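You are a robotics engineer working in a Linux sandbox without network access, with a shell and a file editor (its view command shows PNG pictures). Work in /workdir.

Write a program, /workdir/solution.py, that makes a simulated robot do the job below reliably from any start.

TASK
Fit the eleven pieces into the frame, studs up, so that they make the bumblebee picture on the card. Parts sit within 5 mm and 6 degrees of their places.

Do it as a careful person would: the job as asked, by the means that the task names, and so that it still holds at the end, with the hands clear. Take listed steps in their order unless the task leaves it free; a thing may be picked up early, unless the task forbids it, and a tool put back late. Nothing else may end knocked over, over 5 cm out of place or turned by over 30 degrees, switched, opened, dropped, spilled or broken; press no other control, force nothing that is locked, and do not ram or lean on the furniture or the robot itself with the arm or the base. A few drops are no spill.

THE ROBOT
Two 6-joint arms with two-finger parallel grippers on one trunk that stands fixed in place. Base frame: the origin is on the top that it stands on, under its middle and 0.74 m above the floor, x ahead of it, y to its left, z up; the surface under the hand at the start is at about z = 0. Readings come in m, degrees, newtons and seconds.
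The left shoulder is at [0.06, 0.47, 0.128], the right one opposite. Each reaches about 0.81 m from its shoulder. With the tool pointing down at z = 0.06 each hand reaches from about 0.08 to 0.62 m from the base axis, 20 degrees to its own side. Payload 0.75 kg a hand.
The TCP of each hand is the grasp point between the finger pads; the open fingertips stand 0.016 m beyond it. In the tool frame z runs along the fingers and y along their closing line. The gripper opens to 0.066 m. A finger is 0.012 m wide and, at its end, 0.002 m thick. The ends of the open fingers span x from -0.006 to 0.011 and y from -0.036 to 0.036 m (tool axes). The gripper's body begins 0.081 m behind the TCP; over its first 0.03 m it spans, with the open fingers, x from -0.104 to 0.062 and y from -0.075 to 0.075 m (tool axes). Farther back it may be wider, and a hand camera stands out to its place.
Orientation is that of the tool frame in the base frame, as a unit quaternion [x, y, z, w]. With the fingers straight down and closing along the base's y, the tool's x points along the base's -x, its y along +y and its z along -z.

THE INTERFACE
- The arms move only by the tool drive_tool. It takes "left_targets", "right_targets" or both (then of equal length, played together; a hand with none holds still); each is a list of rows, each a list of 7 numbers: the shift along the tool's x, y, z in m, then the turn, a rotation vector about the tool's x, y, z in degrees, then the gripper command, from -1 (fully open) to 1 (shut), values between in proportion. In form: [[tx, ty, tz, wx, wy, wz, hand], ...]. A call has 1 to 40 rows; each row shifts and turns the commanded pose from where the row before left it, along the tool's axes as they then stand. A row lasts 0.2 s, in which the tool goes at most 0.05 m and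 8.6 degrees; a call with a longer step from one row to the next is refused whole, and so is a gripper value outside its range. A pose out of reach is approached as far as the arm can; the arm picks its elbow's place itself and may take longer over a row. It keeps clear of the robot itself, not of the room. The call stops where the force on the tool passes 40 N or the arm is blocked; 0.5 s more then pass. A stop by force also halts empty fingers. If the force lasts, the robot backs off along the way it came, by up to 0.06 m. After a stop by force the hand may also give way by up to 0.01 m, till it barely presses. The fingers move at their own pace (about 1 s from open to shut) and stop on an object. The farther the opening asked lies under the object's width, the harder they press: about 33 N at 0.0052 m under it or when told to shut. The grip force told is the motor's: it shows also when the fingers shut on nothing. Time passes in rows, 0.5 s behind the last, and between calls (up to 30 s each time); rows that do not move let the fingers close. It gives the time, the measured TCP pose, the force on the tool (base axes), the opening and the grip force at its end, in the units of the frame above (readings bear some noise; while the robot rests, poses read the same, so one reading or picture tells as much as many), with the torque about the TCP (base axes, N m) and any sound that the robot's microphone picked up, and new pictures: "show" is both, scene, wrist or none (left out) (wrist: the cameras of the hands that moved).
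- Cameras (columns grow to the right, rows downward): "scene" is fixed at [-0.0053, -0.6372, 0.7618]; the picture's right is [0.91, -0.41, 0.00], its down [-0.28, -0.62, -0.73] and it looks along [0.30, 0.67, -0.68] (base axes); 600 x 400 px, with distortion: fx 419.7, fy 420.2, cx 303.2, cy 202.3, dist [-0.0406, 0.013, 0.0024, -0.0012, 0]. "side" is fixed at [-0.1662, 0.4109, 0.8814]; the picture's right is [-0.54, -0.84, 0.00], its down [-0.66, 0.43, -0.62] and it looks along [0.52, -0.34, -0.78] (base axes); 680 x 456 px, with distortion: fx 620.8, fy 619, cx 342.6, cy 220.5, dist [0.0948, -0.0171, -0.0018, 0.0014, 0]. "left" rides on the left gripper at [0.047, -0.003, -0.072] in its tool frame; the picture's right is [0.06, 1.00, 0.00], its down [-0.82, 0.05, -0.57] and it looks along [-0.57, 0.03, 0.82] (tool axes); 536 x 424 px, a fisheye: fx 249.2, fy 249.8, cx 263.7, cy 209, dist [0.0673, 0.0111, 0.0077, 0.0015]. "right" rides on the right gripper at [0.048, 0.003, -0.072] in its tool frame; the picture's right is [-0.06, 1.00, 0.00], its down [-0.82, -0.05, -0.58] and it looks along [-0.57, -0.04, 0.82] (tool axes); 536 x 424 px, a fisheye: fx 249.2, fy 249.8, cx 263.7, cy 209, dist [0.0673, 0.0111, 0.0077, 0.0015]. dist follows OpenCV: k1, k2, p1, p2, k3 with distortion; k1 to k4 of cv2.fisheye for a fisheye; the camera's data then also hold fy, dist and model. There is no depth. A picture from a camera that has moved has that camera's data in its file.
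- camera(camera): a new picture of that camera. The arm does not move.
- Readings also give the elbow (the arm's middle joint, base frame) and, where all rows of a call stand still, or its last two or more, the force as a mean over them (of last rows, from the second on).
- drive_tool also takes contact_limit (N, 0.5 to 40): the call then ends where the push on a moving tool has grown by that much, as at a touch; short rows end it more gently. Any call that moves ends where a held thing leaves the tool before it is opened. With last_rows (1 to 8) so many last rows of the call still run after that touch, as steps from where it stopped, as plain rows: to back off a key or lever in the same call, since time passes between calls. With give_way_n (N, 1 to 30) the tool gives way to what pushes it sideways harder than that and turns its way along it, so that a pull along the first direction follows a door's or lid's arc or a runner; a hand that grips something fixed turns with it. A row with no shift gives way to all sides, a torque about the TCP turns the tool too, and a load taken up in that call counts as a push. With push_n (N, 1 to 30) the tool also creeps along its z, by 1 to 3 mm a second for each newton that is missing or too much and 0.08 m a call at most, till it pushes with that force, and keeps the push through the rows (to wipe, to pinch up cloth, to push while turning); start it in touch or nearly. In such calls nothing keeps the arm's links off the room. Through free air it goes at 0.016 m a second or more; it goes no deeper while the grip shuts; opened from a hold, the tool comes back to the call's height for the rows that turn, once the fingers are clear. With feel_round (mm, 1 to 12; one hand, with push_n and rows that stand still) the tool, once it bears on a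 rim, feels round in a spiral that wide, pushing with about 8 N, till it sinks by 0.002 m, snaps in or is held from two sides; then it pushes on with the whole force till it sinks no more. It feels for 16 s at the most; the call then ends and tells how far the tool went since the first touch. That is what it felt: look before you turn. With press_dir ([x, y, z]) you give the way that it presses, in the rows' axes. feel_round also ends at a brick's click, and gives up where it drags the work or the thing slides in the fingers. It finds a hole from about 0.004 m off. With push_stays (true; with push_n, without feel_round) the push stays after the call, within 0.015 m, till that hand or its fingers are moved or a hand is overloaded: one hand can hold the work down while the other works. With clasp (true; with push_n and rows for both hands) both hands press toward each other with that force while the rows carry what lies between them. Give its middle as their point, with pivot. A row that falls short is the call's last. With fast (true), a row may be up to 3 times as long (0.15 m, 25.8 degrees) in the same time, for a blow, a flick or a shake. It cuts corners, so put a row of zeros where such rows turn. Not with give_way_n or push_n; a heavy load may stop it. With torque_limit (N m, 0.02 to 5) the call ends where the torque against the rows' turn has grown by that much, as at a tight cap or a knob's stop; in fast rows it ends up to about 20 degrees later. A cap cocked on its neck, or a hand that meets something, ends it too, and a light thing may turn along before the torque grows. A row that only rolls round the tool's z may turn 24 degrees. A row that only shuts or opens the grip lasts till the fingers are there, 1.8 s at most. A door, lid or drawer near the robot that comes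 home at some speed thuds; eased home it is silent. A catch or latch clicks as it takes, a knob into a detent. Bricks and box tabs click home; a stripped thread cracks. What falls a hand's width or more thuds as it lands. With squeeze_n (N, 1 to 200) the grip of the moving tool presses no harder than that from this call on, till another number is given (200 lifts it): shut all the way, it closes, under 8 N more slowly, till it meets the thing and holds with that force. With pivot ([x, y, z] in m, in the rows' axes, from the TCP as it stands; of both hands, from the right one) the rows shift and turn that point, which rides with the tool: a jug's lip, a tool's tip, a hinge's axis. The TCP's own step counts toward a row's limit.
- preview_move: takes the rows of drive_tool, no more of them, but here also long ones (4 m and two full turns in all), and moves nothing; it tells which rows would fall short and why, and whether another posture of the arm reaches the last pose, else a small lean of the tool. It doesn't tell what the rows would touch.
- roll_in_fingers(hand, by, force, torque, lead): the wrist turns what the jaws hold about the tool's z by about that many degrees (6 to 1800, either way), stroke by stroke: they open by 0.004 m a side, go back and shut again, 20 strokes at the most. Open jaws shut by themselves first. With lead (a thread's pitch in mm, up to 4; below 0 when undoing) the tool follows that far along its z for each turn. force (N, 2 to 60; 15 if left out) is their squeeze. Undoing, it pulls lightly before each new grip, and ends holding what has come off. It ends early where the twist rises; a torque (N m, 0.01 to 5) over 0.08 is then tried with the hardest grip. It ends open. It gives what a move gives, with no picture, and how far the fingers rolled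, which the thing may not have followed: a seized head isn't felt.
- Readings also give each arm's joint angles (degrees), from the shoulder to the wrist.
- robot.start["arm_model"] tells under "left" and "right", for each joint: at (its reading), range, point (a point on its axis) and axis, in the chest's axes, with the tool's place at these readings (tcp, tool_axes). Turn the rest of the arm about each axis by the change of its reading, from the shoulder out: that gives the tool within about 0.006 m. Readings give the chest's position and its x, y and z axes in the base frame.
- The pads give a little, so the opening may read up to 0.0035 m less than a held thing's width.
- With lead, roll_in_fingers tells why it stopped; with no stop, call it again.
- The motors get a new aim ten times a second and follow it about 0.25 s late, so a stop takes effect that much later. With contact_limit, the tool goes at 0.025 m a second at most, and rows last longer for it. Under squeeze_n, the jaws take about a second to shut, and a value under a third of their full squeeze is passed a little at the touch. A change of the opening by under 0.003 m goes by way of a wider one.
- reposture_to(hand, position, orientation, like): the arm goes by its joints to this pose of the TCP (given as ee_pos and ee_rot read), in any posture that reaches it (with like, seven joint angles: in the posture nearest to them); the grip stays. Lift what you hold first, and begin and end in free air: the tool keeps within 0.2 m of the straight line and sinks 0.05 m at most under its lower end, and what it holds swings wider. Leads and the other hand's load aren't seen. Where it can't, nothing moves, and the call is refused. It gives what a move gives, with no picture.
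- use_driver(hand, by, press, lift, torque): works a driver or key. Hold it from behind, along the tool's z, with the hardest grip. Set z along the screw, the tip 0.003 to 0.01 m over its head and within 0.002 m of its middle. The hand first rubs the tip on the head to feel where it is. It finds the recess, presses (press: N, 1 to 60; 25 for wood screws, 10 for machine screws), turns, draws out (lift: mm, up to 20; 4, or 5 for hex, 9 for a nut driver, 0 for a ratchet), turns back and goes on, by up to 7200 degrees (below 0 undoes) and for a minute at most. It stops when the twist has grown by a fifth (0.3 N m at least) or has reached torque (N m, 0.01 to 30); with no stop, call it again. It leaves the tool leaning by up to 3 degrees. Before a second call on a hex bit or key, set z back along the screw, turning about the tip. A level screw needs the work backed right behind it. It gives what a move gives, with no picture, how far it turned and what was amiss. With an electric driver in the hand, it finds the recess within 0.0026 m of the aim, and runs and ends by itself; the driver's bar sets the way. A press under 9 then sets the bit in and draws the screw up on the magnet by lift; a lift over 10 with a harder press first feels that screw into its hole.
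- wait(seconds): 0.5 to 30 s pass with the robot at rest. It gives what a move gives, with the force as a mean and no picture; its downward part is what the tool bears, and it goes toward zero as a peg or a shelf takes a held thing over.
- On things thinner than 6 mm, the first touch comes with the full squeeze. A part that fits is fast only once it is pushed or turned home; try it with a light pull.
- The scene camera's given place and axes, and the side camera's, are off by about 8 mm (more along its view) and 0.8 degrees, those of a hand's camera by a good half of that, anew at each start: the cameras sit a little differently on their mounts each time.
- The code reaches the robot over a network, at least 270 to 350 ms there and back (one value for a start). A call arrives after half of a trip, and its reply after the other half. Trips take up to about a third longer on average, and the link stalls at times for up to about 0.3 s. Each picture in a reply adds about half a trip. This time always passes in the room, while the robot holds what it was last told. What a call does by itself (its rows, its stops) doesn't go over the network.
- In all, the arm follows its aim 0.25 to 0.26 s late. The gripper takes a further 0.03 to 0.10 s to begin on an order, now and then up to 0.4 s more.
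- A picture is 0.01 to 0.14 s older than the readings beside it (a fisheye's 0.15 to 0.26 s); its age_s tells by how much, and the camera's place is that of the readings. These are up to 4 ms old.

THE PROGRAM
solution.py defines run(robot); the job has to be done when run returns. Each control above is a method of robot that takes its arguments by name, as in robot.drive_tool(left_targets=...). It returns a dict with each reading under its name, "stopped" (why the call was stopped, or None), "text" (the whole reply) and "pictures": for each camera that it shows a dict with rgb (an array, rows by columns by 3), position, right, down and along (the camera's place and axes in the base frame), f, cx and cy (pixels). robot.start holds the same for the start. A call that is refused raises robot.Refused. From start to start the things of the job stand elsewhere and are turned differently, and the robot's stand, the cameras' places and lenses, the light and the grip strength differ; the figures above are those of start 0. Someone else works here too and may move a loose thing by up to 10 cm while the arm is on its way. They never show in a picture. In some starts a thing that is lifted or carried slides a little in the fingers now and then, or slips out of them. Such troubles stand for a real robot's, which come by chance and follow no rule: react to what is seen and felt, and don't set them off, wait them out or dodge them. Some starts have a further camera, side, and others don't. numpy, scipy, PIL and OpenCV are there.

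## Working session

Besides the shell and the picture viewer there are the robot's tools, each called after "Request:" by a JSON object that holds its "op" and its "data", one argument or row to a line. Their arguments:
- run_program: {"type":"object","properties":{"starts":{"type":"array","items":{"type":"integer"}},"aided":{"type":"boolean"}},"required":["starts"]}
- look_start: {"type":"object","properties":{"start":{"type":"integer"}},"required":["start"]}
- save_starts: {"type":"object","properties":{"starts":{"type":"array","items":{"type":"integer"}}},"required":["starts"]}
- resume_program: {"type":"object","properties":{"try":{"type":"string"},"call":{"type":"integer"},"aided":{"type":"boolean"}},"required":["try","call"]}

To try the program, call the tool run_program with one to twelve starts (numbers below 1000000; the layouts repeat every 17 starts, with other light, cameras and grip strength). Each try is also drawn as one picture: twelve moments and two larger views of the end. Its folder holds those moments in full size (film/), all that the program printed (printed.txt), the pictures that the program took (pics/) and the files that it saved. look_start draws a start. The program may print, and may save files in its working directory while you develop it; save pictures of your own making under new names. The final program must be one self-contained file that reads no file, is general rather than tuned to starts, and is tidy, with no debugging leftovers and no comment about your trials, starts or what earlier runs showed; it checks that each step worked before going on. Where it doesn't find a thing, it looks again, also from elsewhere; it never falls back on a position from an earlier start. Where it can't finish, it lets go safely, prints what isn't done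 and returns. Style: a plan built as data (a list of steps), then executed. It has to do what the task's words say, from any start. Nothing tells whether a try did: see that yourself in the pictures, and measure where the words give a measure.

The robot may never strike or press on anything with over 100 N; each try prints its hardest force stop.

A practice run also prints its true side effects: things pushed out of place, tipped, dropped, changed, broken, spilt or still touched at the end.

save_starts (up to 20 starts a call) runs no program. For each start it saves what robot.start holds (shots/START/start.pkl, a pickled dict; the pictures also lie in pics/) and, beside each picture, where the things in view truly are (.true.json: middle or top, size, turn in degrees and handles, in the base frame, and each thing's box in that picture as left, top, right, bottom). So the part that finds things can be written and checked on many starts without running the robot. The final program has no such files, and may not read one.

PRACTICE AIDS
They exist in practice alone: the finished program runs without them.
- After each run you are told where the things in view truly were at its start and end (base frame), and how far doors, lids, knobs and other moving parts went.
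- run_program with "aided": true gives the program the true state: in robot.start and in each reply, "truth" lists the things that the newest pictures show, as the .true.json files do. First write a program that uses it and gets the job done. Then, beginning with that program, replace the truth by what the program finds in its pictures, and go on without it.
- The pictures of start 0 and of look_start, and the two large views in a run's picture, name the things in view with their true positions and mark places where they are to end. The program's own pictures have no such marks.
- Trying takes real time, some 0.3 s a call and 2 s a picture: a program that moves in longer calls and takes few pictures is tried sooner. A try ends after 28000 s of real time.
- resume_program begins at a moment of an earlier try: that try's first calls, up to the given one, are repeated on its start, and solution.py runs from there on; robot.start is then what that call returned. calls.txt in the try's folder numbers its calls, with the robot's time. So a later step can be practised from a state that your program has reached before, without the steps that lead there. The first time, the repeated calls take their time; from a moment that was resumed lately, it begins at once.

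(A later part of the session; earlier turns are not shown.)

```bash
cd /workdir && cat src/10_base.py src/20_shapes.py src/30_vision.py
```

```text
"""Fits the eleven pieces of the bumblebee mosaic into their frame.

The hand cameras do all the measuring: solid models of the pieces and the frame are fitted to the edges in
each picture, which also tells where the hand truly is. Each piece is pinched at its top, sunk beside its
neighbours, slid up to them and let go. Whatever is then not seen in its place is taken up again or nudged.
"""
import copy
import itertools
from typing import NamedTuple

import cv2
import numpy as np
from scipy.optimize import least_squares
from scipy.spatial.transform import Rotation

# Lengths are in millimetres and angles in radians, unless a name says otherwise.
DEG = np.pi / 180

# ---------------------------------------------------------------- the puzzle

STUDS = """
bbbbbbbbbbbbbbbbbbbyyyyb
bbbbbbwwwbbbwwwbbbyyyyyy
bbbbbwwwwwbwwwwwbbyyyyyy
bkbbbwwwwwbwwwwwbbbyyyyb
bbkbbbwwwwbwwwwbbbbbbbbb
bbbkbbbwwwbwwwbbbbbbbbbb
bbbkkkyykkyykkyybbbbbbbb
bbkkkkyykkyykkyykbbbbbbb
bkkwkkyykkyykkyykkbbbbbb
bkkkkkyykkyykkyykkkkbbbb
bkrrkkyykkyykkyykkbbrrrb
bbkkkkyykkyykkyykbbrryrr
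bbbbbkyykkyykkyybbbrryrr
bbbbbbbkbbkbbkbbbbbbrrrb
bwbbbbkbbkbbkbbbbbbbbgbb
wywbbbbbbbbbbbbbgbbgbgbg
gwggbgggbggbgggbgggggggg
gggggggggggggggggggggggg
""".split()
TILING = """
HHCSSLLL
HCCSSGGL
HCCGGGPL
TTTTOOPP
MMBOONPN
MBBBBNNN
""".split()
NAMES = {"H": "hooked", "C": "chunky", "S": "square", "L": "large corner", "G": "long stepped",
         "P": "pronged", "T": "straight", "O": "short stepped", "M": "small corner",
         "B": "branched", "N": "notched"}

PITCH, CELL = 8.0, 24.0
INSET = 0.5                     # a piece's sides stand this far inside its cells
BODY, STUD, STUD_RADIUS = 16.0, 1.7, 2.4
INNER = np.array([97.1, 73.1])  # half sizes of the frame
OUTER = np.array([112.35, 88.35])
WALL_FOOT, FLOOR, RIM = 6.5, 9.0, 15.5     # heights in the frame as a camera sees them; pieces rest at FLOOR
PLATE = np.array([[-35.2, -86.6], [35.2, -74.3]])
BOARD = np.array([395.0, 160.0])
BOARD_TOP, BOARD_RIM = 9.0, 6.0
CARD_PITCH, CARD_WIDTH, CARD_LENGTH, CARD_MARGIN, CARD_SLOPE = 13.73, 420.0, 302.0, 31.4, 60.3 * DEG

GROUND, BLUE, GREEN, RED, YELLOW, WHITE, BLACK, WOOD, GOLD, LINING, GREY, TABLE, PRINT, BESIDE = range(14)
STUD_COLOURS = np.array([[" bgrywk".index(c) for c in row] for row in STUDS[::-1]]).T


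# ---------------------------------------------------------------- poses (single ones or stacks)

X, Y, Z = np.eye(3)


def pose(shift=(0, 0, 0), turn=(0, 0, 0)):
    shift, turn = np.broadcast_arrays(np.array(shift, float), np.array(turn, float))
    matrix = np.zeros(shift.shape[:-1] + (4, 4))
    matrix[..., :3, :3] = Rotation.from_rotvec(turn.reshape(-1, 3).copy()).as_matrix().reshape(shift.shape + (3,))
    matrix[..., :3, 3], matrix[..., 3, 3] = shift, 1
    return matrix


def about(axis, angle):
    return pose(turn=np.multiply.outer(angle, axis))


def flat(x, y, z, yaw):
    return pose((x, y, z), (0, 0, yaw))


def raised(matrix, height):
    return pose((0, 0, height)) @ matrix


def inverse(matrix):
    return np.linalg.inv(matrix)


def apply(matrix, points):
    shift = matrix[..., None, :3, 3] if matrix.ndim > 2 else matrix[:3, 3]
    return np.asarray(points) @ np.swapaxes(matrix[..., :3, :3], -1, -2) + shift


def twist(matrix):
    return np.concatenate([matrix[..., :3, 3], Rotation.from_matrix(matrix[..., :3, :3]).as_rotvec()], -1)


def between(start, end):
    """The shift and turn from one pose to another, in the first one's axes."""
    return twist(inverse(start) @ end)


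def turned(start, end):
    return norm(between(start, end)[..., 3:])


def apart(first, second):
    """The level distance between two poses."""
    return norm((first - second)[..., :2, 3])


def heading(matrix):
    return np.arctan2(matrix[..., 1, 0], matrix[..., 0, 0])


def slant(matrix):
    """How far a pose's z leans from straight up."""
    return np.arccos(np.clip(matrix[..., 2, 2], -1, 1))


def squared(matrix):
    """The nearest pose that has one of its axes upright."""
    up = matrix[2, :3]
    axis = np.cross(np.sign(up) * (np.abs(up) == np.abs(up).max()), up)
    return matrix @ pose(turn=axis * np.arcsin(norm(axis)) / (norm(axis) + 1e-12))


def askew(matrix):
    """How far a pose is from having one of its axes upright."""
    return turned(matrix, squared(matrix))


def wrap(angle):
    return (angle + np.pi) % (2 * np.pi) - np.pi


def norm(vectors):
    return np.linalg.norm(vectors, axis=-1)


# ---------------------------------------------------------------- solid models

def line_samples(start, end, spacing):
    start, end = np.array(start, float), np.array(end, float)
    length = norm(end - start)
    count = max(1, int(round(length / spacing)))
    share = (np.arange(count)[:, None] + 0.5) / count
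    return np.c_[start + share * (end - start), np.tile((end - start) / length, (count, 1))]


def ring_samples(low, high, z, spacing):
    corners = [(low[0], low[1], z), (high[0], low[1], z), (high[0], high[1], z), (low[0], high[1], z)]
    return np.vstack([line_samples(corners[k - 1], corners[k], spacing) for k in range(4)])


def marks(spots, z, material, weight=1.0):
    return np.stack(np.broadcast_arrays(spots[:, 0], spots[:, 1], z, material, weight), -1)


class Shape:
    """Painted boxes, samples (point, direction) of the edges that may show,
    and marks (point, material, weight) by which it is searched for."""

    patches = ()    # the middles of squares of four bright studs of one colour

    def ready(self, boxes, edges, marks):
        self.boxes, self.edges, self.marks = np.array(boxes, float), np.vstack(edges), np.vstack(marks)
        low, high = self.boxes[:, 0].min(0), self.boxes[:, 1].max(0)
        self.middle, self.radius = (low + high) / 2, norm(high - low) / 2 + STUD

    def cast(self, origin, rays):
        """Depth and material where rays in the shape's own axes first meet it."""
        rays = np.where(np.abs(rays) < 1e-9, 1e-9, rays)
        depth = np.full(len(rays), np.inf)
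        for low, high in self.solid(origin):
            a, b = ((low - origin) / rays).T, ((high - origin) / rays).T
            near, far = np.minimum(a, b).max(0), np.maximum(a, b).min(0)
            depth = np.where((near < far) & (near > 0), np.minimum(depth, near), depth)
        depth = self.relief(origin, rays, depth)
        material = np.full(len(rays), GROUND)
        hit = np.isfinite(depth)
        material[hit] = self.paint(origin + rays[hit] * depth[hit, None])
        return depth, material

    def solid(self, origin):
        return self.boxes

    def relief(self, origin, rays, depth):
        return depth

    def gap(self, points):
        """How far points lie outside the shape along its axes; below 0 inside it."""
        points = points[..., None, :]
        return np.maximum(self.boxes[:, 0] - points, points - self.boxes[:, 1]).max(-1).min(-1)


class PieceShape(Shape):
    """Origin under the middle of the bounding box, x to the picture's right, y to its top."""

    def __init__(self, letter):
        cells = np.array([[c == letter for c in row] for row in TILING[::-1]]).T
        low, high = np.argwhere(cells).min(0), np.argwhere(cells).max(0) + 1
        self.cells = cells[low[0]:high[0], low[1]:high[1]]
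        self.half = (high - low) * CELL / 2
        self.home = np.r_[(low + high - cells.shape) * CELL / 2, FLOOR]
        colours = STUD_COLOURS * np.kron(cells, np.ones((3, 3), int))
        self.colours = np.pad(colours[3 * low[0]:3 * high[0], 3 * low[1]:3 * high[1]], 1)
        self.studs = (np.argwhere(self.colours) - 0.5) * PITCH - self.half
        around = cv2.dilate((self.colours > 0).astype(np.uint8), np.ones((3, 3))) > (self.colours > 0)
        self.ready(list(self.rectangles()), list(self.seams()), [
            marks(self.studs, BODY, self.colours[self.colours > 0]),
            marks((np.argwhere(around) - 0.5) * PITCH - self.half, BODY, BESIDE, 0.6)])
        self.underside = self.edges[(self.edges[:, 2] == 0) & (self.gap(self.edges[:, :3] + Z) > -0.1), :3]
        self.corners = np.array([corner for box in self.boxes for corner in itertools.product(*box.T)])
        self.skin, self.normals = np.hsplit(np.array(list(self.facets())), 2)
        blocks = np.lib.stride_tricks.sliding_window_view(self.colours, (2, 2))
        plain = (np.ptp(blocks, axis=(2, 3)) == 0) & ~np.isin(blocks[..., 0, 0], (GROUND, BLACK))
        self.patches = np.argwhere(plain) * PITCH - self.half

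    def rectangles(self):
        spans = [itertools.combinations(range(n + 1), 2) for n in self.cells.shape]
        full = [(a, c, b, d) for (a, b), (c, d) in itertools.product(*spans) if self.cells[a:b, c:d].all()]
        for box in full:
            if not any(other != box and other[0] <= box[0] and other[1] <= box[1]
                       and other[2] >= box[2] and other[3] >= box[3] for other in full):
                yield [np.r_[np.array(box[:2]) * CELL - self.half + INSET, 0],
                       np.r_[np.array(box[2:]) * CELL - self.half - INSET, BODY]]

    def seams(self):
        solid = self.colours > 0
        for i, j in np.ndindex(solid.shape[0] - 1, solid.shape[1] - 1):
            corner = np.array([i, j]) * PITCH - self.half
            for across, along in ((np.array([1, 0]), np.array([0, 1])), (np.array([0, 1]), np.array([1, 0]))):
                a, b = self.colours[tuple([i, j] + along)], self.colours[i + 1, j + 1]
                if a != b:
                    start = corner + across * INSET * (int(b > 0) - int(a > 0))
                    for z, count in [(BODY, 3), (0, 3), (BODY + STUD, 1)][:2 if a and b else 3]:
                        yield line_samples([*start, z], [*(start + along * PITCH), z], PITCH / count)
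            block = solid[i:i + 2, j:j + 2].astype(int)
            if not block.all() and (block.sum() % 2 or len(np.unique(self.colours[i:i + 2, j:j + 2])) > 2):
                spot = corner + INSET * np.sign([np.diff(block.sum(1))[0], np.diff(block.sum(0))[0]])
                yield line_samples([*spot, 1], [*spot, BODY - 1], 3.5)

    def facets(self):
        """The middles and normals of squares, one stud wide, that cover the piece all round."""
        for stud in self.studs:
            yield from ([*stud, BODY, *Z], [*stud, 0, *-Z])
            for normal, z in itertools.product((X, -X, Y, -Y), (BODY / 4, BODY * 3 / 4)):
                if not self.paint(np.r_[stud, z] + normal[None] * PITCH):
                    yield [*(np.r_[stud, z] + normal * (PITCH / 2 - INSET)), *normal]

    def sides(self):
        """For every outer side of a cell: the middle of its upper edge and the direction into the piece."""
        filled = np.pad(self.cells, 1)
        for cell, inward in itertools.product(np.argwhere(filled), np.array([(1, 0), (-1, 0), (0, 1), (0, -1)])):
            if not filled[tuple(cell - inward)]:
                yield np.r_[(cell - 0.5) * CELL - self.half - inward * (CELL / 2 - INSET), BODY], np.r_[inward, 0]

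    def foot(self, places):
        """The height of the lowest corner."""
        return apply(places, self.corners)[..., 2].min(-1)

    def paint(self, points):
        index = np.floor((points[:, :2] + self.half) / PITCH).astype(int) + 1
        index = np.clip(index, 0, np.array(self.colours.shape) - 1)
        return self.colours[index[:, 0], index[:, 1]]

    def solid(self, origin):
        """Seen from the side, the studs show as one more layer."""
        from_side = abs(origin[2] - BODY) < 0.35 * norm(origin - self.middle)
        return self.boxes + from_side * np.outer([0, STUD], Z)

    def relief(self, origin, rays, depth):
        reach = (BODY + STUD - origin[2]) / rays[:, 2]
        spots = origin + rays * reach[:, None]
        on_stud = norm((spots[:, :2] + self.half) % PITCH - PITCH / 2) < STUD_RADIUS
        return np.where(on_stud & (reach > 0) & (reach < depth) & (self.paint(spots) > 0), reach, depth)


class FrameShape(Shape):
    """Origin under the frame's middle, the name plate toward -y."""

    def __init__(self):
        (a, b), (c, d) = INNER, OUTER
        boxes = [[(-c, -d, 0), (c, -b, RIM)], [(-c, b, 0), (c, d, RIM)], [(-c, -d, 0), (-a, d, RIM)],
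                 [(a, -d, 0), (c, d, RIM)], [(-a, -b, 0), (a, b, WALL_FOOT)]]
        rings = ((-INNER, INNER, RIM), (-INNER, INNER, WALL_FOOT), (-OUTER, OUTER, RIM))
        bands = ((INNER - 12, LINING, 0.5), (INNER + 8, WOOD, 1), (OUTER + 14, GROUND, 0.5))
        plate = ring_samples(PLATE[0] + 4, PLATE[1] - 4, 0, 16)
        self.ready(boxes, [ring_samples(*ring, 4.0) for ring in rings],
                   [marks(plate, RIM, GOLD), marks(-plate, RIM, WOOD),
                    *(marks(ring_samples(-half, half, 0, 20), RIM, *rest) for half, *rest in bands)])

    def paint(self, points):
        return np.where((np.abs(points[:, :2]) < INNER - 1e-3).all(1), LINING, WOOD)


class BoardShape:
    """The grey board under the frame. It is searched for but not fitted."""

    def __init__(self):
        inner = BOARD - BOARD_RIM
        self.marks = np.vstack([marks(ring_samples(-inner - gap, inner + gap, 0, 50), BOARD_TOP, material)
                                for gap, material in ((-20, GREY), (-6, GREY), (6, TABLE), (20, TABLE))])


class CardShape:
    """Origin at the middle of the front foot, x to the picture's right. It is searched for but not fitted."""

    def __init__(self):
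        index = np.argwhere(STUD_COLOURS)
        index = index[index[:, 1] % 2 == 0]
        face = np.c_[(index + 0.5 - [12, 0]) * CARD_PITCH + [0, CARD_MARGIN], np.zeros(len(index))]
        points = apply(about(X, CARD_SLOPE), face)
        self.marks = marks(points, points[:, 2], STUD_COLOURS[tuple(index.T)])
        self.middle, self.radius = points.mean(0), CARD_WIDTH

    def cast(self, origin, rays):
        turn = about(X, CARD_SLOPE)[:3, :3]
        origin, rays = origin @ turn, rays @ turn
        depth = origin[2] / np.maximum(-rays[:, 2], 1e-9)
        x, y, _ = (origin + rays * depth[:, None]).T
        hit = (np.abs(x) < CARD_WIDTH / 2) & (y > 0) & (y < CARD_LENGTH)
        return np.where(hit, depth, np.inf), hit * PRINT

    def gap(self, points):
        x, y, z = np.moveaxis(points, -1, 0)
        ridge = CARD_LENGTH * np.cos(CARD_SLOPE)
        front = z * np.cos(CARD_SLOPE) - y * np.sin(CARD_SLOPE)
        return np.maximum.reduce([np.abs(x) - CARD_WIDTH / 2, front, z - CARD_LENGTH * np.sin(CARD_SLOPE), y - ridge - 50])


def finger_outline(opening, corners, spacing):
    """For each finger, samples along corners that count y outward from its pad."""
    for side in (-1, 1):
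        points = ((np.array(corners) + [0, opening / 2, 0]) * [1, side, 1])[::side]
        yield np.vstack([line_samples(a, b, spacing) for a, b in zip(points, points[1:])])


# How a finger shows to its own hand's camera, from the middle of its tip: the sharp part, and all that it hides.
FINGER_EDGE = [(9.7, 15.9, -27.9), (5.1, 1.3, 0), (5, 0, 0), (-5.05, 0, 0), (-13.3, 2.2, -23)]
FINGER_COVER = [(-40, 200, -97), (60, 200, -60), (19, 70, -55), (16, 34, -52), (12.5, 23.5, -42), *FINGER_EDGE,
< truncated lines 351-414 >
...), 0.7))
        sample, tint = features[self.clear > 0][::50], np.zeros(3, np.float32)
        for _ in range(3):
            pale = class_shares(sample - tint)[:, :2]
            usual = np.float32([mean for mean, *_ in COLOUR_CLASSES[:2]])
            tint = (pale.sum(1) @ sample - pale.sum(0) @ usual) / (pale.sum() + 20)
        self.shares = class_shares(features - tint) * self.clear[..., None] @ LOOKS

    def lens(self, angle):
        return angle * np.polyval([*self.data["dist"][::-1], 1], angle * angle)

    def project(self, points):
        radius = np.hypot(points[..., 0], points[..., 1]) + 1e-9
        scale = self.lens(np.minimum(np.arctan2(radius, points[..., 2]), 1.5)) / radius
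        return points[..., :2] * scale[..., None] * [self.data["f"], self.data["fy"]] + [self.data["cx"], self.data["cy"]]

    def rays(self):
        angles, radius = np.linspace(0, 1.5, 300), norm(self.offsets) + 1e-9
        angle = np.interp(radius, self.lens(angles), angles)
        return np.dstack([self.offsets * (np.sin(angle) / radius)[..., None], np.cos(angle)]).reshape(-1, 3)

    def without(self, bodies):
        """A copy in which all that these bodies account for passes as ground. It also tells for each pixel how
        far away they are, and what is gained if a piece of some colour lies there."""
        places = [inverse(self.eye) @ body.world() for body in bodies]
        depth, _, material = (a.reshape(*self.clear.shape, 1) for a in cast(bodies, places, self.rays()))
        suits = np.take_along_axis(self.shares, material, 2)
        explained = suits * (material != GROUND)
        rest = copy.copy(self)
        rest.shares = self.shares * (1 - explained / 2)
        rest.shares[..., :1] = np.maximum(self.shares[..., :1], explained)
        rest.depth, rest.gains = depth[..., 0], (self.shares * (2 - suits) - 1) * self.clear[..., None]
        return rest

    def hide(self, outline):
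        """Takes what lies behind an outline, given in the camera's axes, out of plain view."""
        polygon = np.rint(self.project(outline)).astype(np.int32)
        cv2.fillPoly(self.clear, [polygon], 0)
        cv2.polylines(self.clear, [polygon], True, 0, 4)

    def index(self, pixels):
        return np.clip(np.rint(pixels), 0, np.array(self.clear.shape[::-1]) - 1).astype(int)

    def sees(self, pixels):
        index = self.index(pixels)
        return self.clear[index[..., 1], index[..., 0]] > 0

    def agreement(self, marks, place):
        """How well the colours suit marks at a pose: 1 if all are in view and right, -1 if all are wrong."""
        pixels = self.project(apply(inverse(self.eye) @ place, marks[:, :3]))
        below = self.project(apply(inverse(self.eye) @ place, marks[:, :3] - BODY * Z))
        material, beside = marks[:, 3].astype(int), marks[:, 3] == BESIDE
        suits = lookup(self.shares, pixels)[np.arange(len(marks)), np.where(beside, GROUND, material)]
        suits = np.maximum(suits, beside * lookup(self.shares, below)[:, GROUND])
        return np.average((2 * suits - 1) * self.sees(pixels), weights=marks[:, 4])

    def edge_geometry(self, points, tangents):
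        """Pixels of edge points, the edges' normals, and how a point's shift moves it along the normal."""
        pixels = self.project(points)
        slopes = np.stack([self.project(points + 0.01 * axis) - pixels for axis in np.eye(3)], -1) / 0.01
        run = np.einsum("nij,nj->ni", slopes, tangents)
        normals = np.c_[-run[:, 1], run[:, 0]] / (norm(run)[:, None] + 1e-9)
        gradients = np.einsum("ni,nij->nj", normals, slopes)
        return pixels, normals, gradients, norm(run) / (norm(gradients) + 1e-9)

    def step_offsets(self, pixels, normals, shaded=0):
        """Where the colour steps along each normal, in pixels, and how sure that is. Brightness counts little,
        and not at all on a side marked as shaded (-1 before the edge, 1 after it)."""
        steps = np.linspace(-3.5, 3.5, 15)
        line = pixels[:, None] + normals[:, None] * steps[:, None]
        aside = np.c_[normals[:, 1], -normals[:, 0]][:, None]
        colours = sum(lookup(self.rgb, line + aside * k) for k in (-1, 0, 1)) / 3
        before, after = colours[:, :3].mean(1), colours[:, -3:].mean(1)
        middle, jump = (before + after) / 2, after - before
        shaded = np.reshape(shaded, (-1, 1))
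        shade = np.where(shaded, middle + shaded * jump / 2, 0.12 * middle)
        axis = jump - shade * ((shade * jump).sum(1) / (25 + (shade * shade).sum(1)))[:, None]
        contrast = np.maximum((axis * jump).sum(1), 1e-6)
        share = np.einsum("nsc,nc->ns", colours - middle[:, None], axis) / contrast[:, None]
        rising = (share[:, :-1] < 0) & (share[:, 1:] >= 0)
        k, rows = rising.argmax(1), np.arange(len(pixels))
        rise = np.maximum(share[rows, k + 1] - share[rows, k], 1e-6)
        offsets = steps[k] - 0.5 * share[rows, k] / rise
        sure = (rising.sum(1) == 1) & (np.abs(offsets) < 2.2) & (contrast > np.where(shaded[:, 0], 60, 150)) & (rise > 0.08)
        return offsets, np.where(sure, 1 / np.sqrt(0.3 ** 2 + 100 / contrast), 0)

    def class_offsets(self, pixels, normals, first, second, reach):
        """Where one colour class gives way to the other along each normal, within reach."""
        steps = np.arange(-reach - 4, reach + 5)
        shares = lookup(self.shares, pixels[:, None] + normals[:, None] * steps[:, None])
        rows = np.arange(len(pixels))
        a, b = (np.cumsum(shares[rows, :, c], 1) for c in (first, second))
        score = np.minimum(a[:, 3:-5] - a[:, :-8], b[:, 8:] - b[:, 5:-3]) / 3
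        score += 0.1 * ((a - b)[:, 3:-5] + (a - b)[:, 4:-4] - (a - b)[:, :-8] - (a - b)[:, 8:]) / 7
        best = (score - 0.3 * np.abs(steps[4:-4]) / reach).argmax(1)
        sure = (score[rows, best] > 0.4) & ~ALIKE[first, second]
        return steps[4:-4][best].astype(float), np.where(sure, 1 / (1 + 0.1 * reach), 0)


# ---------------------------------------------------------------- fitting models to a picture

def doubt(shift, height, tilt_deg, yaw_deg):
    return np.array([shift, shift, height, tilt_deg * DEG, tilt_deg * DEG, yaw_deg * DEG])


class Body:
    """A shape (or a camera) with a pose in its parent's axes, and how far that pose is in doubt, if at all."""

    def __init__(self, shape, place=None, doubt=None, parent=None, name=""):
        self.shape, self.place, self.doubt, self.parent, self.name = shape, place, doubt, parent, name
        self.covariance = None

    def chain(self):
        return [self] + (self.parent.chain() if self.parent else [])

    def world(self):
        return self.parent.world() @ self.place if self.parent else self.place

    def attach(self, parent, doubt):
        self.place = inverse(parent.world()) @ self.world() if parent else self.world()
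        self.parent, self.doubt = parent, doubt

    def stiffness(self, change):
        """How hard a pose holds against a change. A thing that was moved lets go of its old pose."""
        if self.doubt.ndim == 2:
            return np.linalg.inv(self.doubt)
        return np.diag(1 / (self.doubt ** 2 + change ** 2 / 6))


def cast(bodies, places, rays):
    """Depth, body number and material that rays from the camera meet first."""
    depth, owner, material = np.full(len(rays), np.inf), np.full(len(rays), -1), np.full(len(rays), GROUND)
    for number, (body, place) in enumerate(zip(bodies, places)):
        middle = apply(place, body.shape.middle)
        near = np.flatnonzero(middle @ middle - (rays @ middle) ** 2 < body.shape.radius ** 2)
        if len(near):
            reach, paint = body.shape.cast(inverse(place)[:3, 3], rays[near] @ place[:3, :3])
            first = reach < depth[near]
            depth[near[first]], owner[near[first]], material[near[first]] = reach[first], number, paint[first]
    return depth, owner, material


def wrong_face(picture, camera, bodies, body):
    """Whether the picture plainly shows a smooth face where a piece should have studs, or the reverse."""
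    if not len(body.shape.patches):
        return False
    places = [inverse(camera.world()) @ other.world() for other in bodies]
    place = places[bodies.index(body)]
    studded = inverse(place)[2, 3] > BODY
    window = np.mgrid[-4:4.1, -4:4.1].reshape(2, -1).T
    points = apply(place, np.insert(body.shape.patches[:, None] + window, 2, studded * (BODY + STUD / 2), 2))
    pixels, distance = picture.project(points), norm(points.mean(1))
    rays = points.mean(1) / distance[:, None]
    plain = picture.sees(pixels).all(1) & (np.abs(rays @ place[:3, 2]) > 0.55) & (distance < 250)
    plain &= cast(bodies, places, rays)[0] > distance - 4
    shades = np.log(lookup(picture.rgb, pixels).mean(-1) + 12)[plain]
    spreads = (shades - shades @ window @ np.linalg.pinv(window)).std(1)
    return len(spreads) > 1 and (np.median(spreads) < SMOOTH if studded else np.quantile(spreads, 0.25) > 2 * SMOOTH)


def find_edges(picture, camera, bodies, reach):
    """Pairs each cleanly visible edge sample with its place in the picture."""
    view = inverse(camera.world())
    places = [view @ body.world() for body in bodies]
    local = np.vstack([body.shape.edges for body in bodies])
    owner = np.concatenate([np.full(len(body.shape.edges), k) for k, body in enumerate(bodies)])
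    points = np.vstack([apply(p, b.shape.edges[:, :3]) for p, b in zip(places, bodies)])
    tangents = np.vstack([b.shape.edges[:, 3:] @ p[:3, :3].T for p, b in zip(places, bodies)])
    pixels, normals, gradients, broadside = picture.edge_geometry(points, tangents)
    keep = np.flatnonzero(picture.sees(pixels + 4 * normals) & picture.sees(pixels - 4 * normals) & (broadside > 0.3))
    sideways = gradients[keep] / norm(gradients[keep])[:, None] ** 2
    rays = points[keep, None] + sideways[:, None] * np.array([-3, -1.5, -0.3, 0.3, 1.5, 3])[:, None]
    depth, seen, material = (a.reshape(-1, 6) for a in cast(bodies, places, (rays / norm(rays)[..., None]).reshape(-1, 3)))
    own = ((seen[:, 2:4] == owner[keep, None]) & (np.abs(depth[:, 2:4] - norm(points[keep])[:, None]) < 2)).any(1)
    clean = own & (material[:, :3] == material[:, 2:3]).all(1) & (material[:, 3:] == material[:, 3:4]).all(1)
    clean &= material[:, 2] != material[:, 3]
    keep, material = keep[clean], material[clean]
    if not len(keep):
        return None
    if reach:
        offsets, weights = picture.class_offsets(pixels[keep], normals[keep], material[:, 2], material[:, 3], reach)
    else:
        by_rim = np.isin(material[:, 2:4], (GROUND, LINING)) & (material[:, 3:1:-1] == WOOD)
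        offsets, weights = picture.step_offsets(pixels[keep], normals[keep], by_rim @ [-1, 1])
    return {"owner": owner[keep], "local": local[keep, :3], "normals": normals[keep], "weights": weights,
            "pixels": pixels[keep] + normals[keep] * offsets[:, None], "gradients": gradients[keep],
            "faint": ALIKE[material[:, 2], material[:, 3]]}


def fit(picture, camera, bodies, beliefs, reaches, starts=()):
    """Moves the bodies that have a believed pose, as far as its doubt lets them, till the models lie on the
    picture's edges. Gives for each model how many of its edge samples should show and how many were met."""
    free = list(beliefs)
    for body, place in starts:
        body.place = place
    counts = np.zeros((len(bodies), 2), int)
    for reach in reaches:
        edges = find_edges(picture, camera, bodies, reach)
        if edges is None:
            break
        signs = np.array([[(f in b.chain()) - (f in camera.chain()) for f in free] for b in bodies])[edges["owner"]]
        for softness in (3, 1.5, 1):
            eye = camera.world()
            places = np.array([body.world() for body in bodies])[edges["owner"]]
            points = np.einsum("nij,nj->ni", places[:, :3, :3], edges["local"]) + places[:, :3, 3]
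            misses = ((edges["pixels"] - picture.project(apply(inverse(eye), points))) * edges["normals"]).sum(1)
            gradients = edges["gradients"] @ eye[:3, :3].T
            columns = []
            for k, body in enumerate(free):
                place = body.world()
                lever = np.cross(points - place[:3, 3], gradients)
                columns.append(np.c_[gradients @ place[:3, :3], lever @ place[:3, :3]] * signs[:, k:k + 1])
            slopes = np.hstack(columns)
            scale = softness * (0.5 + 0.25 * reach)
            weights = 0.3 * edges["weights"] ** 2 / (1 + (misses / scale) ** 2) ** 2
            normal, pull = slopes.T @ (slopes * weights[:, None]), slopes.T @ (weights * misses)
            for k, body in enumerate(free):
                part, back = slice(6 * k, 6 * k + 6), between(body.place, beliefs[body])
                normal[part, part] += body.stiffness(back)
                pull[part] += body.stiffness(back) @ back
            for body, step in zip(free, np.linalg.solve(normal, pull).reshape(-1, 6)):
                body.place = body.place @ pose(step[:3], step[3:])
        met = (edges["weights"] > 0) & (np.abs(misses) < 1.0)
        counts = np.stack([np.bincount(edges["owner"], w, len(bodies)) for w in (1 - (edges["faint"] & ~met) / 2, met)], 1)
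        covariance = np.linalg.inv(normal)
        for k, body in enumerate(free):
            body.covariance = covariance[6 * k:6 * k + 6, 6 * k:6 * k + 6]
    return counts


def fit_mount(pictures, mount):
    """Where a hand's camera truly sits, from the outline of the fingers in pictures with various backgrounds,
    and what share of that outline was met."""
    blend = copy.copy(pictures[0])
    blend.rgb = np.mean([picture.rgb for picture in pictures], 0)
    samples = np.vstack(list(finger_outline(blend.opening, FINGER_EDGE, 1.5)))
    given, brightness = mount, np.log(blend.rgb.max(2) + 10)
    for stage in range(6):
        points, tangents = apply(inverse(mount), samples[:, :3]), samples[:, 3:] @ mount[:3, :3]
        pixels, normals, gradients, _ = blend.edge_geometry(points, tangents)
        if stage == 0:
            shifts = np.mgrid[-16:17, -16:17, -36:37:3].reshape(3, -1).T
            tried = blend.project(points - shifts[:, None])
            contrast = lookup(brightness, tried + 3 * normals) - lookup(brightness, tried - 3 * normals)
            mount = mount @ pose(shifts[np.minimum(contrast, 0.7).sum((1, 2)).argmax()])
            continue
        offsets, weights = blend.step_offsets(pixels, normals)
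        weights = weights / np.hypot(1, offsets * stage / 3)
        trust = 1 / np.array([3, 3, 7, 0.4 * DEG, 0.4 * DEG, 0.4 * DEG])
        slopes = np.vstack([-np.c_[gradients, np.cross(points, gradients)] * weights[:, None], np.diag(trust)])
        step = np.linalg.lstsq(slopes, np.r_[offsets * weights, between(mount, given) * trust], rcond=None)[0]
        mount = mount @ pose(step[:3], step[3:])
    return mount, np.mean((weights > 0) & (np.abs(offsets) < 0.7))
```

```bash
cd /workdir && sed -n 195,205p src/20_shapes.py; sed -n 1,66p src/30_vision.py; cat src/40_search.py src/50_arm.py
```

```text
    for side in (-1, 1):
        points = ((np.array(corners) + [0, opening / 2, 0]) * [1, side, 1])[::side]
        yield np.vstack([line_samples(a, b, spacing) for a, b in zip(points, points[1:])])


# How a finger shows to its own hand's camera, from the middle of its tip: the sharp part, and all that it hides.
FINGER_EDGE = [(9.7, 15.9, -27.9), (5.1, 1.3, 0), (5, 0, 0), (-5.05, 0, 0), (-13.3, 2.2, -23)]
FINGER_COVER = [(-40, 200, -97), (60, 200, -60), (19, 70, -55), (16, 34, -52), (12.5, 23.5, -42), *FINGER_EDGE,
                (-33, 5.5, -80), (-40, 5.5, -97)]


# ---------------------------------------------------------------- pictures

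# Colour classes in (log brightness, log red/green, log blue/green): means, spreads and the three correlations.
COLOUR_CLASSES = [
    ((5.16, 0.02, -0.06), (0.23, 0.028, 0.037), (-0.2, 0.2, -0.2)),
    ((5.27, 0.11, -0.22), (0.16, 0.030, 0.038), (-0.2, 0.2, -0.3)),
    ((4.78, -0.46, 0.28), (0.26, 0.090, 0.049), (0.0, -0.1, -0.6)),
    ((4.50, -0.57, -0.49), (0.28, 0.126, 0.093), (0.2, 0.4, 0.7)),
    ((4.51, 0.89, -0.08), (0.25, 0.164, 0.077), (-0.4, 0.3, -0.3)),
    ((4.80, 0.25, -1.37), (0.28, 0.062, 0.395), (-0.7, 0.7, -0.6)),
    ((4.02, -0.01, -0.05), (0.28, 0.072, 0.095), (0.0, 0.1, -0.7)),
    ((4.60, 0.26, -0.30), (0.26, 0.053, 0.071), (-0.1, 0.2, -0.7)),
]
WOOD_REDNESS = 0.17      # shadows on the lining stay below this
SMOOTH = 0.013           # on a face without studs the brightness keeps this close to an even slope
# The materials that each colour class may be.
MEANINGS = [(GROUND, WHITE, LINING, GREY), (GROUND, LINING, TABLE, GOLD), (BLUE,), (GREEN,), (RED,), (YELLOW, GOLD),
            (BLACK, LINING), (WOOD,)]
LOOKS = np.array([[material in (*meaning, PRINT) for material in range(BESIDE)] for meaning in MEANINGS], np.float32)
ALIKE = LOOKS.T @ LOOKS > 0


def colour_features(rgb):
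    logs = np.log(rgb + 12.0)
    return np.stack([logs.mean(-1), logs[..., 0] - logs[..., 1], logs[..., 2] - logs[..., 1]], -1)


def class_shares(features):
    scores = []
    for mean, spread, (a, b, c) in COLOUR_CLASSES:
        whitener = np.linalg.cholesky(np.linalg.inv(np.outer(spread, spread) * [[1, a, b], [a, 1, c], [b, c, 1]]))
        white = (features - np.float32(mean)) @ whitener.astype(np.float32)
        scores.append((1 + (white * white).sum(-1) / 8) ** -5.5 * float(np.linalg.det(whitener)))
    scores[-1] *= features[..., 1] > WOOD_REDNESS
    scores = np.stack(scores, -1)
    return scores / scores.sum(-1, keepdims=True)


def lookup(image, pixels):
    """Interpolated image values at an array of (column, row) places."""
    places = pixels.reshape(-1, pixels.shape[-2], 2).astype(np.float32)
    layers = image.reshape(*image.shape[:2], -1)
    parts = [cv2.remap(layers[..., k:k + 4], places, None, cv2.INTER_LINEAR, borderMode=cv2.BORDER_REPLICATE)
             for k in range(0, layers.shape[2], 4)]
    return np.concatenate([p.reshape(*pixels.shape[:-1], -1) for p in parts], -1)


class Picture:
    """A picture of a hand camera, with the arm's joint readings and the fingers' opening at that time."""

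    def __init__(self, data, read, opening):
        self.data, self.read, self.opening = data, read, opening
        self.rgb = data["rgb"].astype(np.float32)
        rows, columns = np.indices(self.rgb.shape[:2])
        self.offsets = np.dstack([(columns - data["cx"]) / data["f"], (rows - data["cy"]) / data["fy"]])
        self.clear = np.pad(norm(self.offsets)[3:-3, 3:-3] < 1.1, 3).astype(np.uint8)
        self.eye = self.shares = self.depth = self.gains = None

    def classify(self):
        """Tells for each pixel in plain view how well it suits every material."""
        features = colour_features(cv2.GaussianBlur(self.rgb, (0, 0), 0.7))
        sample, tint = features[self.clear > 0][::50], np.zeros(3, np.float32)
        for _ in range(3):
            pale = class_shares(sample - tint)[:, :2]
            usual = np.float32([mean for mean, *_ in COLOUR_CLASSES[:2]])
            tint = (pale.sum(1) @ sample - pale.sum(0) @ usual) / (pale.sum() + 20)
# ---------------------------------------------------------------- searching a picture

GRID = 3.0
STRAYING = 250.0        # how far a piece may get from where it fell
AREA = np.stack(np.mgrid[-180:870:GRID, -690:690:GRID], -1)


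def spots_within(low, high, stride):
    cells = AREA[::stride, ::stride]
    return cells[(cells >= low).all(-1) & (cells <= high).all(-1)]


class Overhead:
    """Pictures laid out on level planes, where shapes are tried at every spot and turn."""

    def __init__(self, pictures):
        self.pictures, self.pixels = pictures, {}

    def layer(self, z, material):
        """1 where the plane shows this material, -1 where it shows another, 0 where it is out of view."""
        if material == BESIDE:
            return np.maximum(self.layer(z, GROUND), self.layer(z - BODY, GROUND))
        if z not in self.pixels:
            self.pixels[z] = [picture.project(apply(inverse(picture.eye), np.insert(AREA, 2, z, -1))).astype(np.float32)
                              for picture in self.pictures]
        suits, seen = np.moveaxis(sum(lookup(np.dstack([picture.shares[..., material], picture.clear]), pixels)
                                      for picture, pixels in zip(self.pictures, self.pixels[z])), -1, 0)
        return (2 * suits - seen) / np.maximum(seen, 1)

    def colourful_spots(self, z):
        colour = sum(np.maximum(self.layer(z, material), 0) for material in (BLUE, GREEN, RED, YELLOW))
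        return AREA[cv2.blur(colour, (17, 17)) > 0.12]

    def search(self, shape, spots, yaws, foot, count=1):
        """The best distinct poses with their scores, which reach 1 for a perfect match."""
        stride = np.array([AREA.shape[1], 1])
        index = np.rint((spots - AREA[0, 0]) / GRID).astype(int) @ stride
        offsets = np.rint(apply(about(Z, yaws), shape.marks[:, :3])[..., :2] / GRID).astype(int) @ stride
        layers = {(z, material): self.layer(foot + z, int(material)).ravel()
                  for z, material in np.unique(shape.marks[:, 2:4], axis=0)}
        scores = np.zeros((len(yaws), len(spots)), np.float32)
        for (_, _, z, material, weight), offset in zip(shape.marks, offsets.T):
            scores += np.float32(weight) * layers[z, material].take(index + offset[:, None], mode="clip")
        found = []
        for _ in range(count if len(spots) else 0):
            turn, spot = np.unravel_index(scores.argmax(), scores.shape)
            found.append((scores[turn, spot] / shape.marks[:, 4].sum(), flat(*spots[spot], foot, yaws[turn])))
            scores[np.ix_(np.abs(wrap(yaws - yaws[turn])) < 25 * DEG, norm(spots - spots[spot]) < 14)] = -np.inf
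        return found


class Tumbling:
    """Tries a piece in every attitude on the colours that are left in a picture without its known bodies."""

    def __init__(self, picture, shape, scenery):
        self.picture, self.shape, self.colours = picture, shape, shape.paint(shape.skin)
        self.random = np.random.default_rng(0)
        sky = pose((300, 0, 1e5))
        rays = np.insert(AREA, 2, 0, -1).reshape(-1, 3) - sky[:3, 3]
        depth = cast(scenery, [inverse(sky) @ body.world() for body in scenery], rays / norm(rays)[:, None])[0]
        heights = np.maximum(norm(rays) - depth, 0).reshape(AREA.shape[:2])
        self.lowest = cv2.erode(heights, np.ones((3, 3)))
        self.highest = cv2.dilate(np.maximum(heights, BOARD_TOP), np.ones((3, 3)))

    def resting(self, places):
        """1 for poses that rest on the table or the scenery, less for those that float or sink in."""
        points = apply(places, self.shape.skin + self.shape.normals)
        cells = np.clip(np.rint((points[..., :2] - AREA[0, 0]) / GRID), 0, np.array(AREA.shape[:2]) - 1).astype(int)
        sunk, afloat = ((points[..., 2] - heights[cells[..., 0], cells[..., 1]]).min(1) for heights in (self.lowest, self.highest))
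        return 1 / (1 + (np.minimum(sunk + 3, 0) / 6) ** 2 + (np.maximum(afloat - 2, 0) / 6) ** 2)

    def gain(self, places):
        """How much more of the picture each pose explains than it contradicts."""
        picture, local = self.picture, (inverse(self.picture.eye) @ places).astype(np.float32)
        points = apply(local, self.shape.skin.astype(np.float32))
        distance = norm(points)
        facing = -(points * (self.shape.normals.astype(np.float32) @ np.swapaxes(local[:, :3, :3], 1, 2))).sum(-1)
        columns, rows = np.moveaxis(picture.index(picture.project(points)), -1, 0)
        areas = np.maximum(facing, 0) / distance ** 3 * (distance < picture.depth[rows, columns] + PITCH)
        gains = (areas * picture.gains[rows, columns, self.colours]).sum(1)
        return np.minimum(gains, gains * self.resting(places))

    def guesses(self, near, count):
        """Random poses that put a facet on a pixel of its colour, not far from where the piece was."""
        picture, eye = self.picture, self.picture.eye
        rays = picture.rays() @ eye[:3, :3].T
        reach = (eye[2, 3] - 25) / np.maximum(-rays[:, 2], 0.2)
        close = norm((eye[:3, 3] + rays * reach[:, None] - near)[:, :2]) < STRAYING
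        colour = picture.gains[..., :WHITE].argmax(-1).ravel()
        left = cv2.erode(picture.gains[..., BLUE:WHITE].max(-1), np.ones((4, 4))).ravel() > 0.3
        pixels = np.flatnonzero(left & close & (rays[:, 2] < -0.2) & np.isin(colour, self.colours))
        if len(pixels) < 20:
            return None
        pixels = self.random.choice(pixels, count)
        facets = (self.random.random((count, len(self.colours))) * (colour[pixels, None] == self.colours)).argmax(1)
        turns = pose(turn=Rotation.random(count, self.random).as_rotvec())
        spots = np.einsum("nij,nj->ni", turns[:, :3, :3], self.shape.skin[facets])
        heights = spots[:, 2] - self.shape.foot(turns) + self.random.uniform(2, 28, count)
        return pose(eye[:3, 3] + rays[pixels] * ((heights - eye[2, 3]) / rays[pixels, 2])[:, None] - spots) @ turns

    def search(self, near):
        """The best distinct poses, bred from random ones."""
        places, middle = self.guesses(near, 8000), pose(self.shape.middle)
        if places is None:
            return []
        for count, step in ((150, 6), (120, 4.5), (90, 3.3), (70, 2.4), (50, 1.8), (40, 1.3), (30, 1), (20, 0.7)):
            places = self.distinct(places, count, step)
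            changes = self.random.normal(size=(len(places), 30, 6)) * step * np.repeat([1, 2.5 * DEG], 3)
            changes[:, 0] = 0
            broods = places[:, None] @ middle @ pose(changes[..., :3], changes[..., 3:]) @ inverse(middle)
            places = broods[np.arange(len(broods)), self.gain(broods.reshape(-1, 4, 4)).reshape(-1, 30).argmax(1)]
        return list(self.distinct(places, 8, 7))

    def distinct(self, places, count, step):
        places, kept = places[np.argsort(-self.gain(places))], []
        while len(places) and len(kept) < count:
            kept.append(places[0])
            places = places[norm(apply(places - places[0], self.shape.corners)).max(1) > 8 + step]
        return np.array(kept)
# ---------------------------------------------------------------- the arms

# Each joint: its axis, and where it sits in the link before it.
JOINTS = [(Z, (0, 0, 0)), (Y, (0, 0, 0)), (Y, (59.55, 0, 300)), (Z, (0, 0, 300)), (Y, (0, 0, 0)), (Z, (0, 0, 0))]
UPPER_ARM, UPPER_BEND, FOREARM = np.hypot(59.55, 300), np.arctan2(59.55, 300), 300.0
TIP = pose((3, 0, 16.5))            # the middle of the fingertips, from the TCP; all hand poses mean this point
HAND = pose((0, 0, 199.7)) @ TIP    # the same from the wrist
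DOWN = about(Y, np.pi)
WIDEST = 66.0
JOINT_RANGE = np.array([[-172, -100, 28, -170, 8, -172], [172, 69, 175, 170, 124, 172]]) * DEG
JOINT_SCATTER = np.array([0.1, 0.11, 0.14, 0.14, 0.17, 0.17]) * DEG     # of the place where a moved joint sticks


class Trouble(Exception):
    """A step did not work."""


class Chain:
    """The geometry of one arm."""

    def __init__(self, shoulder):
        self.shoulder = pose(shoulder)

    def frames(self, joints):
        frames = [self.shoulder]
        for (axis, shift), angle in zip(JOINTS, np.moveaxis(joints, -1, 0)):
            frames.append(frames[-1] @ pose(shift, np.multiply.outer(angle, axis)))
        return frames[1:] + [frames[-1] @ HAND]

    def forward(self, joints):
        return self.frames(joints)[-1]

    def slopes(self, joints, place=None):
        """How each joint shifts and turns a pose that rides with the hand, in that pose's axes."""
        *links, tip = self.frames(joints)
        links = inverse(tip if place is None else place) @ np.array(links)
        axes = np.einsum("nij,nj->ni", links[:, :3, :3], [axis for axis, _ in JOINTS])
        return np.c_[np.cross(links[:, :3, 3], axes), axes].T

    def stretch(self, tips):
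        return norm((tips @ inverse(HAND) - self.shoulder)[..., :3, 3])

    def solve(self, tips):
        wrist = inverse(self.shoulder) @ tips @ inverse(HAND)
        x, y, z = np.moveaxis(wrist[..., :3, 3], -1, 0)
        cosine = np.clip((x * x + y * y + z * z - UPPER_ARM ** 2 - FOREARM ** 2) / (2 * UPPER_ARM * FOREARM), -1, 1)
        bend, waist = np.arccos(cosine), np.arctan2(y, x)
        lean = np.arctan2(np.hypot(x, y), z) - np.arctan2(FOREARM * np.sin(bend), UPPER_ARM + FOREARM * cosine)
        rest = about(Y, -lean - bend) @ about(Z, -waist) @ wrist
        return np.stack([waist, lean - UPPER_BEND, bend + UPPER_BEND, np.arctan2(rest[..., 1, 2], rest[..., 0, 2]),
                         np.arccos(np.clip(rest[..., 2, 2], -1, 1)), np.arctan2(rest[..., 2, 1], -rest[..., 2, 0])], -1)

    def to_polar(self, tip):
        """Bearing, radius and height from the shoulder, then the hand's tilt (two angles) and its spin."""
        x, y, z = (tip - self.shoulder)[:3, 3]
        local = about(Z, -np.arctan2(y, x)) @ tip
        axis = np.cross(-Z, local[:3, 2])
        tilt = axis * np.arccos(np.clip(-local[2, 2], -1, 1)) / (norm(axis) + 1e-12)
        return np.array([np.arctan2(y, x), np.hypot(x, y), z, *tilt[:2], heading(DOWN @ pose(turn=-tilt) @ local)])

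    def from_polar(self, polar):
        bearing, radius, height, a, b, spin = np.moveaxis(polar, -1, 0)
        leaning = pose(np.stack([radius, 0 * radius, height], -1), np.stack([a, b, 0 * a], -1))
        return self.shoulder @ about(Z, bearing) @ leaning @ DOWN @ about(Z, spin)


class Friction:
    """Learns how far each joint rests from its command: the middle and the half width of its dead band."""

    def __init__(self):
        self.learnt = np.zeros((6, 2))
        self.covariance = np.tile(np.diag([0.14 * DEG, 0.05 * DEG]) ** 2, (6, 1, 1))

    def lag(self, joints, directions):
        lever = (UPPER_ARM * np.sin(joints[1] + UPPER_BEND) + FOREARM * np.sin(joints[1] + joints[2])) / 400
        usual = [[0.05, 1.06 * lever - 0.18, 0.55, 0, 0, 0], [0.21, 0.1 + 0.62 * lever, 0.42, 0.17, 0.17, 0.17]]
        middle, half = np.array(usual) * DEG + self.learnt.T
        return middle - directions * half

    def forget(self, change):
        self.covariance[:, 0, 0] += min(1, norm(change)) * (0.07 * DEG) ** 2

    def learn(self, joints, directions, lags):
        surprise = np.clip(lags - self.lag(joints, directions), -0.6 * DEG, 0.6 * DEG)
        for j in np.flatnonzero(directions):
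            effect = np.array([1, -directions[j]])
            shared = self.covariance[j] @ effect
            gain = shared / (effect @ shared + JOINT_SCATTER[j] ** 2)
            self.learnt[j] += gain * surprise[j]
            self.covariance[j] += np.eye(2) * (0.015 * DEG) ** 2 - np.outer(gain, shared)


class Arm(Chain):
    def __init__(self, robot, side):
        start = robot.start
        point = np.array(start["arm_model"][side]["point"][1]) @ np.array(start["chest axes"])
        super().__init__((point + start["chest position"]) * 1000)
        self.robot, self.side, self.friction = robot, side, Friction()
        self.signs = np.array([-1, 1, 1, -1, 1, -1] if side == "left" else [1] * 6)
        self.error = np.zeros(6)       # true joint angles less the read ones
        self.hand = Body(None)
        self.take_reading(start)
        lens = start["pictures"][side]
        turn = Rotation.from_matrix(np.transpose([lens["right"], lens["down"], lens["along"]])).as_rotvec()
        self.camera = Body(None, inverse(self.tip()) @ pose(np.array(lens["position"]) * 1000, turn), parent=self.hand)
        slopes = self.slopes(self.read)[:3] / 7
        self.covariance, self.last_seen = np.linalg.inv(np.eye(6) / (3 * DEG) ** 2 + slopes.T @ slopes), self.read
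        self.command, self.opening = self.read, WIDEST

    def take_reading(self, reply):
        rough = np.array(reply[f"{self.side}_joint angles"])[[0, 1, 3, 4, 5, 6]] * self.signs * DEG
        turn = Rotation.from_quat(reply[f"{self.side}_ee_rot"]).as_rotvec()
        miss = between(self.forward(rough), pose(np.array(reply[f"{self.side}_ee_pos"]) * 1000, turn) @ TIP)
        trust = np.repeat([1 / 0.1, 1 / (0.05 * DEG)], 3)
        slopes = np.vstack([self.slopes(rough) * trust[:, None], np.eye(6) / (0.04 * DEG)])
        self.read = rough + np.linalg.lstsq(slopes, np.r_[miss * trust, np.zeros(6)], rcond=None)[0]
        self.width = reply[f"{self.side}_grip_width"] * 1000
        self.hand.place = self.tip()

    def tip(self):
        return self.forward(self.read + self.error)

    def holds(self):
        return self.opening == 0 and self.width > 10

    def call(self, control, **arguments):
        try:
            return control(**arguments)
        except self.robot.Refused as refusal:
            raise Trouble(f"a call for the {self.side} arm was refused: {refusal}") from refusal

    def photograph(self):
        return Picture(self.call(self.robot.camera, camera=self.side)["pictures"][self.side], self.read, self.width)

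    def expect(self, joints):
        """Puts the hand where these readings place it, in more doubt the farther it went since it last saw."""
        slopes = self.slopes(joints + self.error)
        gone = np.clip(norm(joints - self.last_seen), 0.01, 1)
        self.hand.place = self.forward(joints + self.error)
        self.hand.doubt = slopes @ self.covariance @ slopes.T + gone * np.diag(doubt(2, 1.5, 0.5, 0.4) ** 2)

    def correct(self, joints):
        """Takes over where a picture has shown the hand to be."""
        self.error = wrap(self.solve(self.hand.place) - joints)
        back = np.linalg.inv(self.slopes(joints + self.error))
        self.covariance, self.last_seen = back @ self.hand.covariance @ back.T, joints

    def take_command(self):
        """Gives the motors an aim of known place, since rows count from the aim and not from the reading."""
        self.command, command = self.read, self.read - self.friction.lag(self.read, 0)
        tcp = self.forward(command) @ inverse(TIP)
        self.take_reading(self.call(
            self.robot.reposture_to, hand=self.side, like=np.insert(command * self.signs / DEG, 2, 0).tolist(),
            position=(tcp[:3, 3] / 1000).tolist(), orientation=Rotation.from_matrix(tcp[:3, :3]).as_quat().tolist()))
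        self.command = command

    def drive(self, commands):
        """Leads the motors' aim through these joint angles, one row each unless a step is too long for that."""
        path, held = [self.command], self.holds()
        for command in np.clip(commands, *JOINT_RANGE):
            step = np.abs(between(*self.forward(np.array([path[-1], command])) @ inverse(TIP)))
            count = int(max(norm(step[:3]) / 42, norm(step[3:]) / (7.5 * DEG))) + 1
            path += list(np.linspace(path[-1], command, count + 1)[1:])
        tcps = self.forward(np.array(path)) @ inverse(TIP)
        rows = between(tcps[:-1], tcps[1:]) * np.repeat([0.001, 1 / DEG], 3)
        rows = np.c_[rows, np.full(len(rows), 1 - 2 * self.opening / WIDEST)]
        for part in np.array_split(np.arange(len(rows)), (len(rows) + 39) // 40):
            reply = self.call(self.robot.drive_tool, **{f"{self.side}_targets": rows[part].tolist()})
            self.take_reading(reply)
            self.command = path[part[-1] + 1]
            if reply["stopped"] or np.abs(self.read - self.command).max() > 6 * DEG:
                self.take_command()
                raise Trouble(f"the {self.side} arm did not get there: {reply['stopped']}")
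            if held and not self.holds():
                raise Trouble(f"the {self.side} hand is empty")

    def grip(self, opening):
        self.opening = float(np.clip(opening, 0, WIDEST))
        self.drive([self.command])

    def follow(self, tips):
        """Travels through a row of poses, to within the dead bands."""
        before = self.read
        goals = self.solve(tips) - self.error
        self.drive([goal - self.friction.lag(goal, 0) for goal in goals])
        self.friction.forget(self.read - before)

    def shift_joints(self, change, pace=8.0):
        """Takes up the slack of the joints that are to move, then moves them together, slowing toward the end."""
        before, directions = self.read, np.sign(change)
        length = norm(between(self.forward(before), self.forward(before + change))[:3])
        shares = 1 - np.linspace(1, 0, int(2 * length / pace) + 3) ** 1.6
        goals = before + np.r_[shares, 1][:, None] * change
        self.drive([goal - self.friction.lag(goal, directions) for goal in goals])
        self.friction.forget(change)
        return directions

    def reach(self, goal, tolerances, rider=np.eye(4), tries=4):
        """Brings the fingertips, or a pose that rides with them, to the goal. Tolerances: sideways, height,
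        tilt and yaw. Only those joints move that are worth the scatter they bring."""
        joints = self.solve(goal @ inverse(rider))
        if np.any(np.clip(joints - self.error, *JOINT_RANGE) != joints - self.error):
            raise Trouble(f"the {self.side} arm cannot reach that far")
        slopes = self.slopes(joints, pose(goal[:3, 3])) / np.repeat(tolerances, [2, 1, 2, 1])[:, None]
        scatter = (norm(slopes.T) * JOINT_SCATTER) ** 2
        for _ in range(tries):
            miss = slopes @ (joints - self.error - self.read)
            if np.abs(miss).max() < 1:
                break
            options = []
            for chosen in map(np.flatnonzero, itertools.product((0, 1), repeat=6)):
                change = np.zeros(6)
                change[chosen] = np.linalg.lstsq(slopes[:, chosen], miss, rcond=None)[0]
                options.append((norm(miss - slopes @ change) ** 2 + scatter[chosen].sum(), change))
            change = min(options, key=lambda option: option[0])[1]
            if not change.any():
                break
            directions = self.shift_joints(change)
            self.friction.learn(self.read, directions, self.read - self.command)
```

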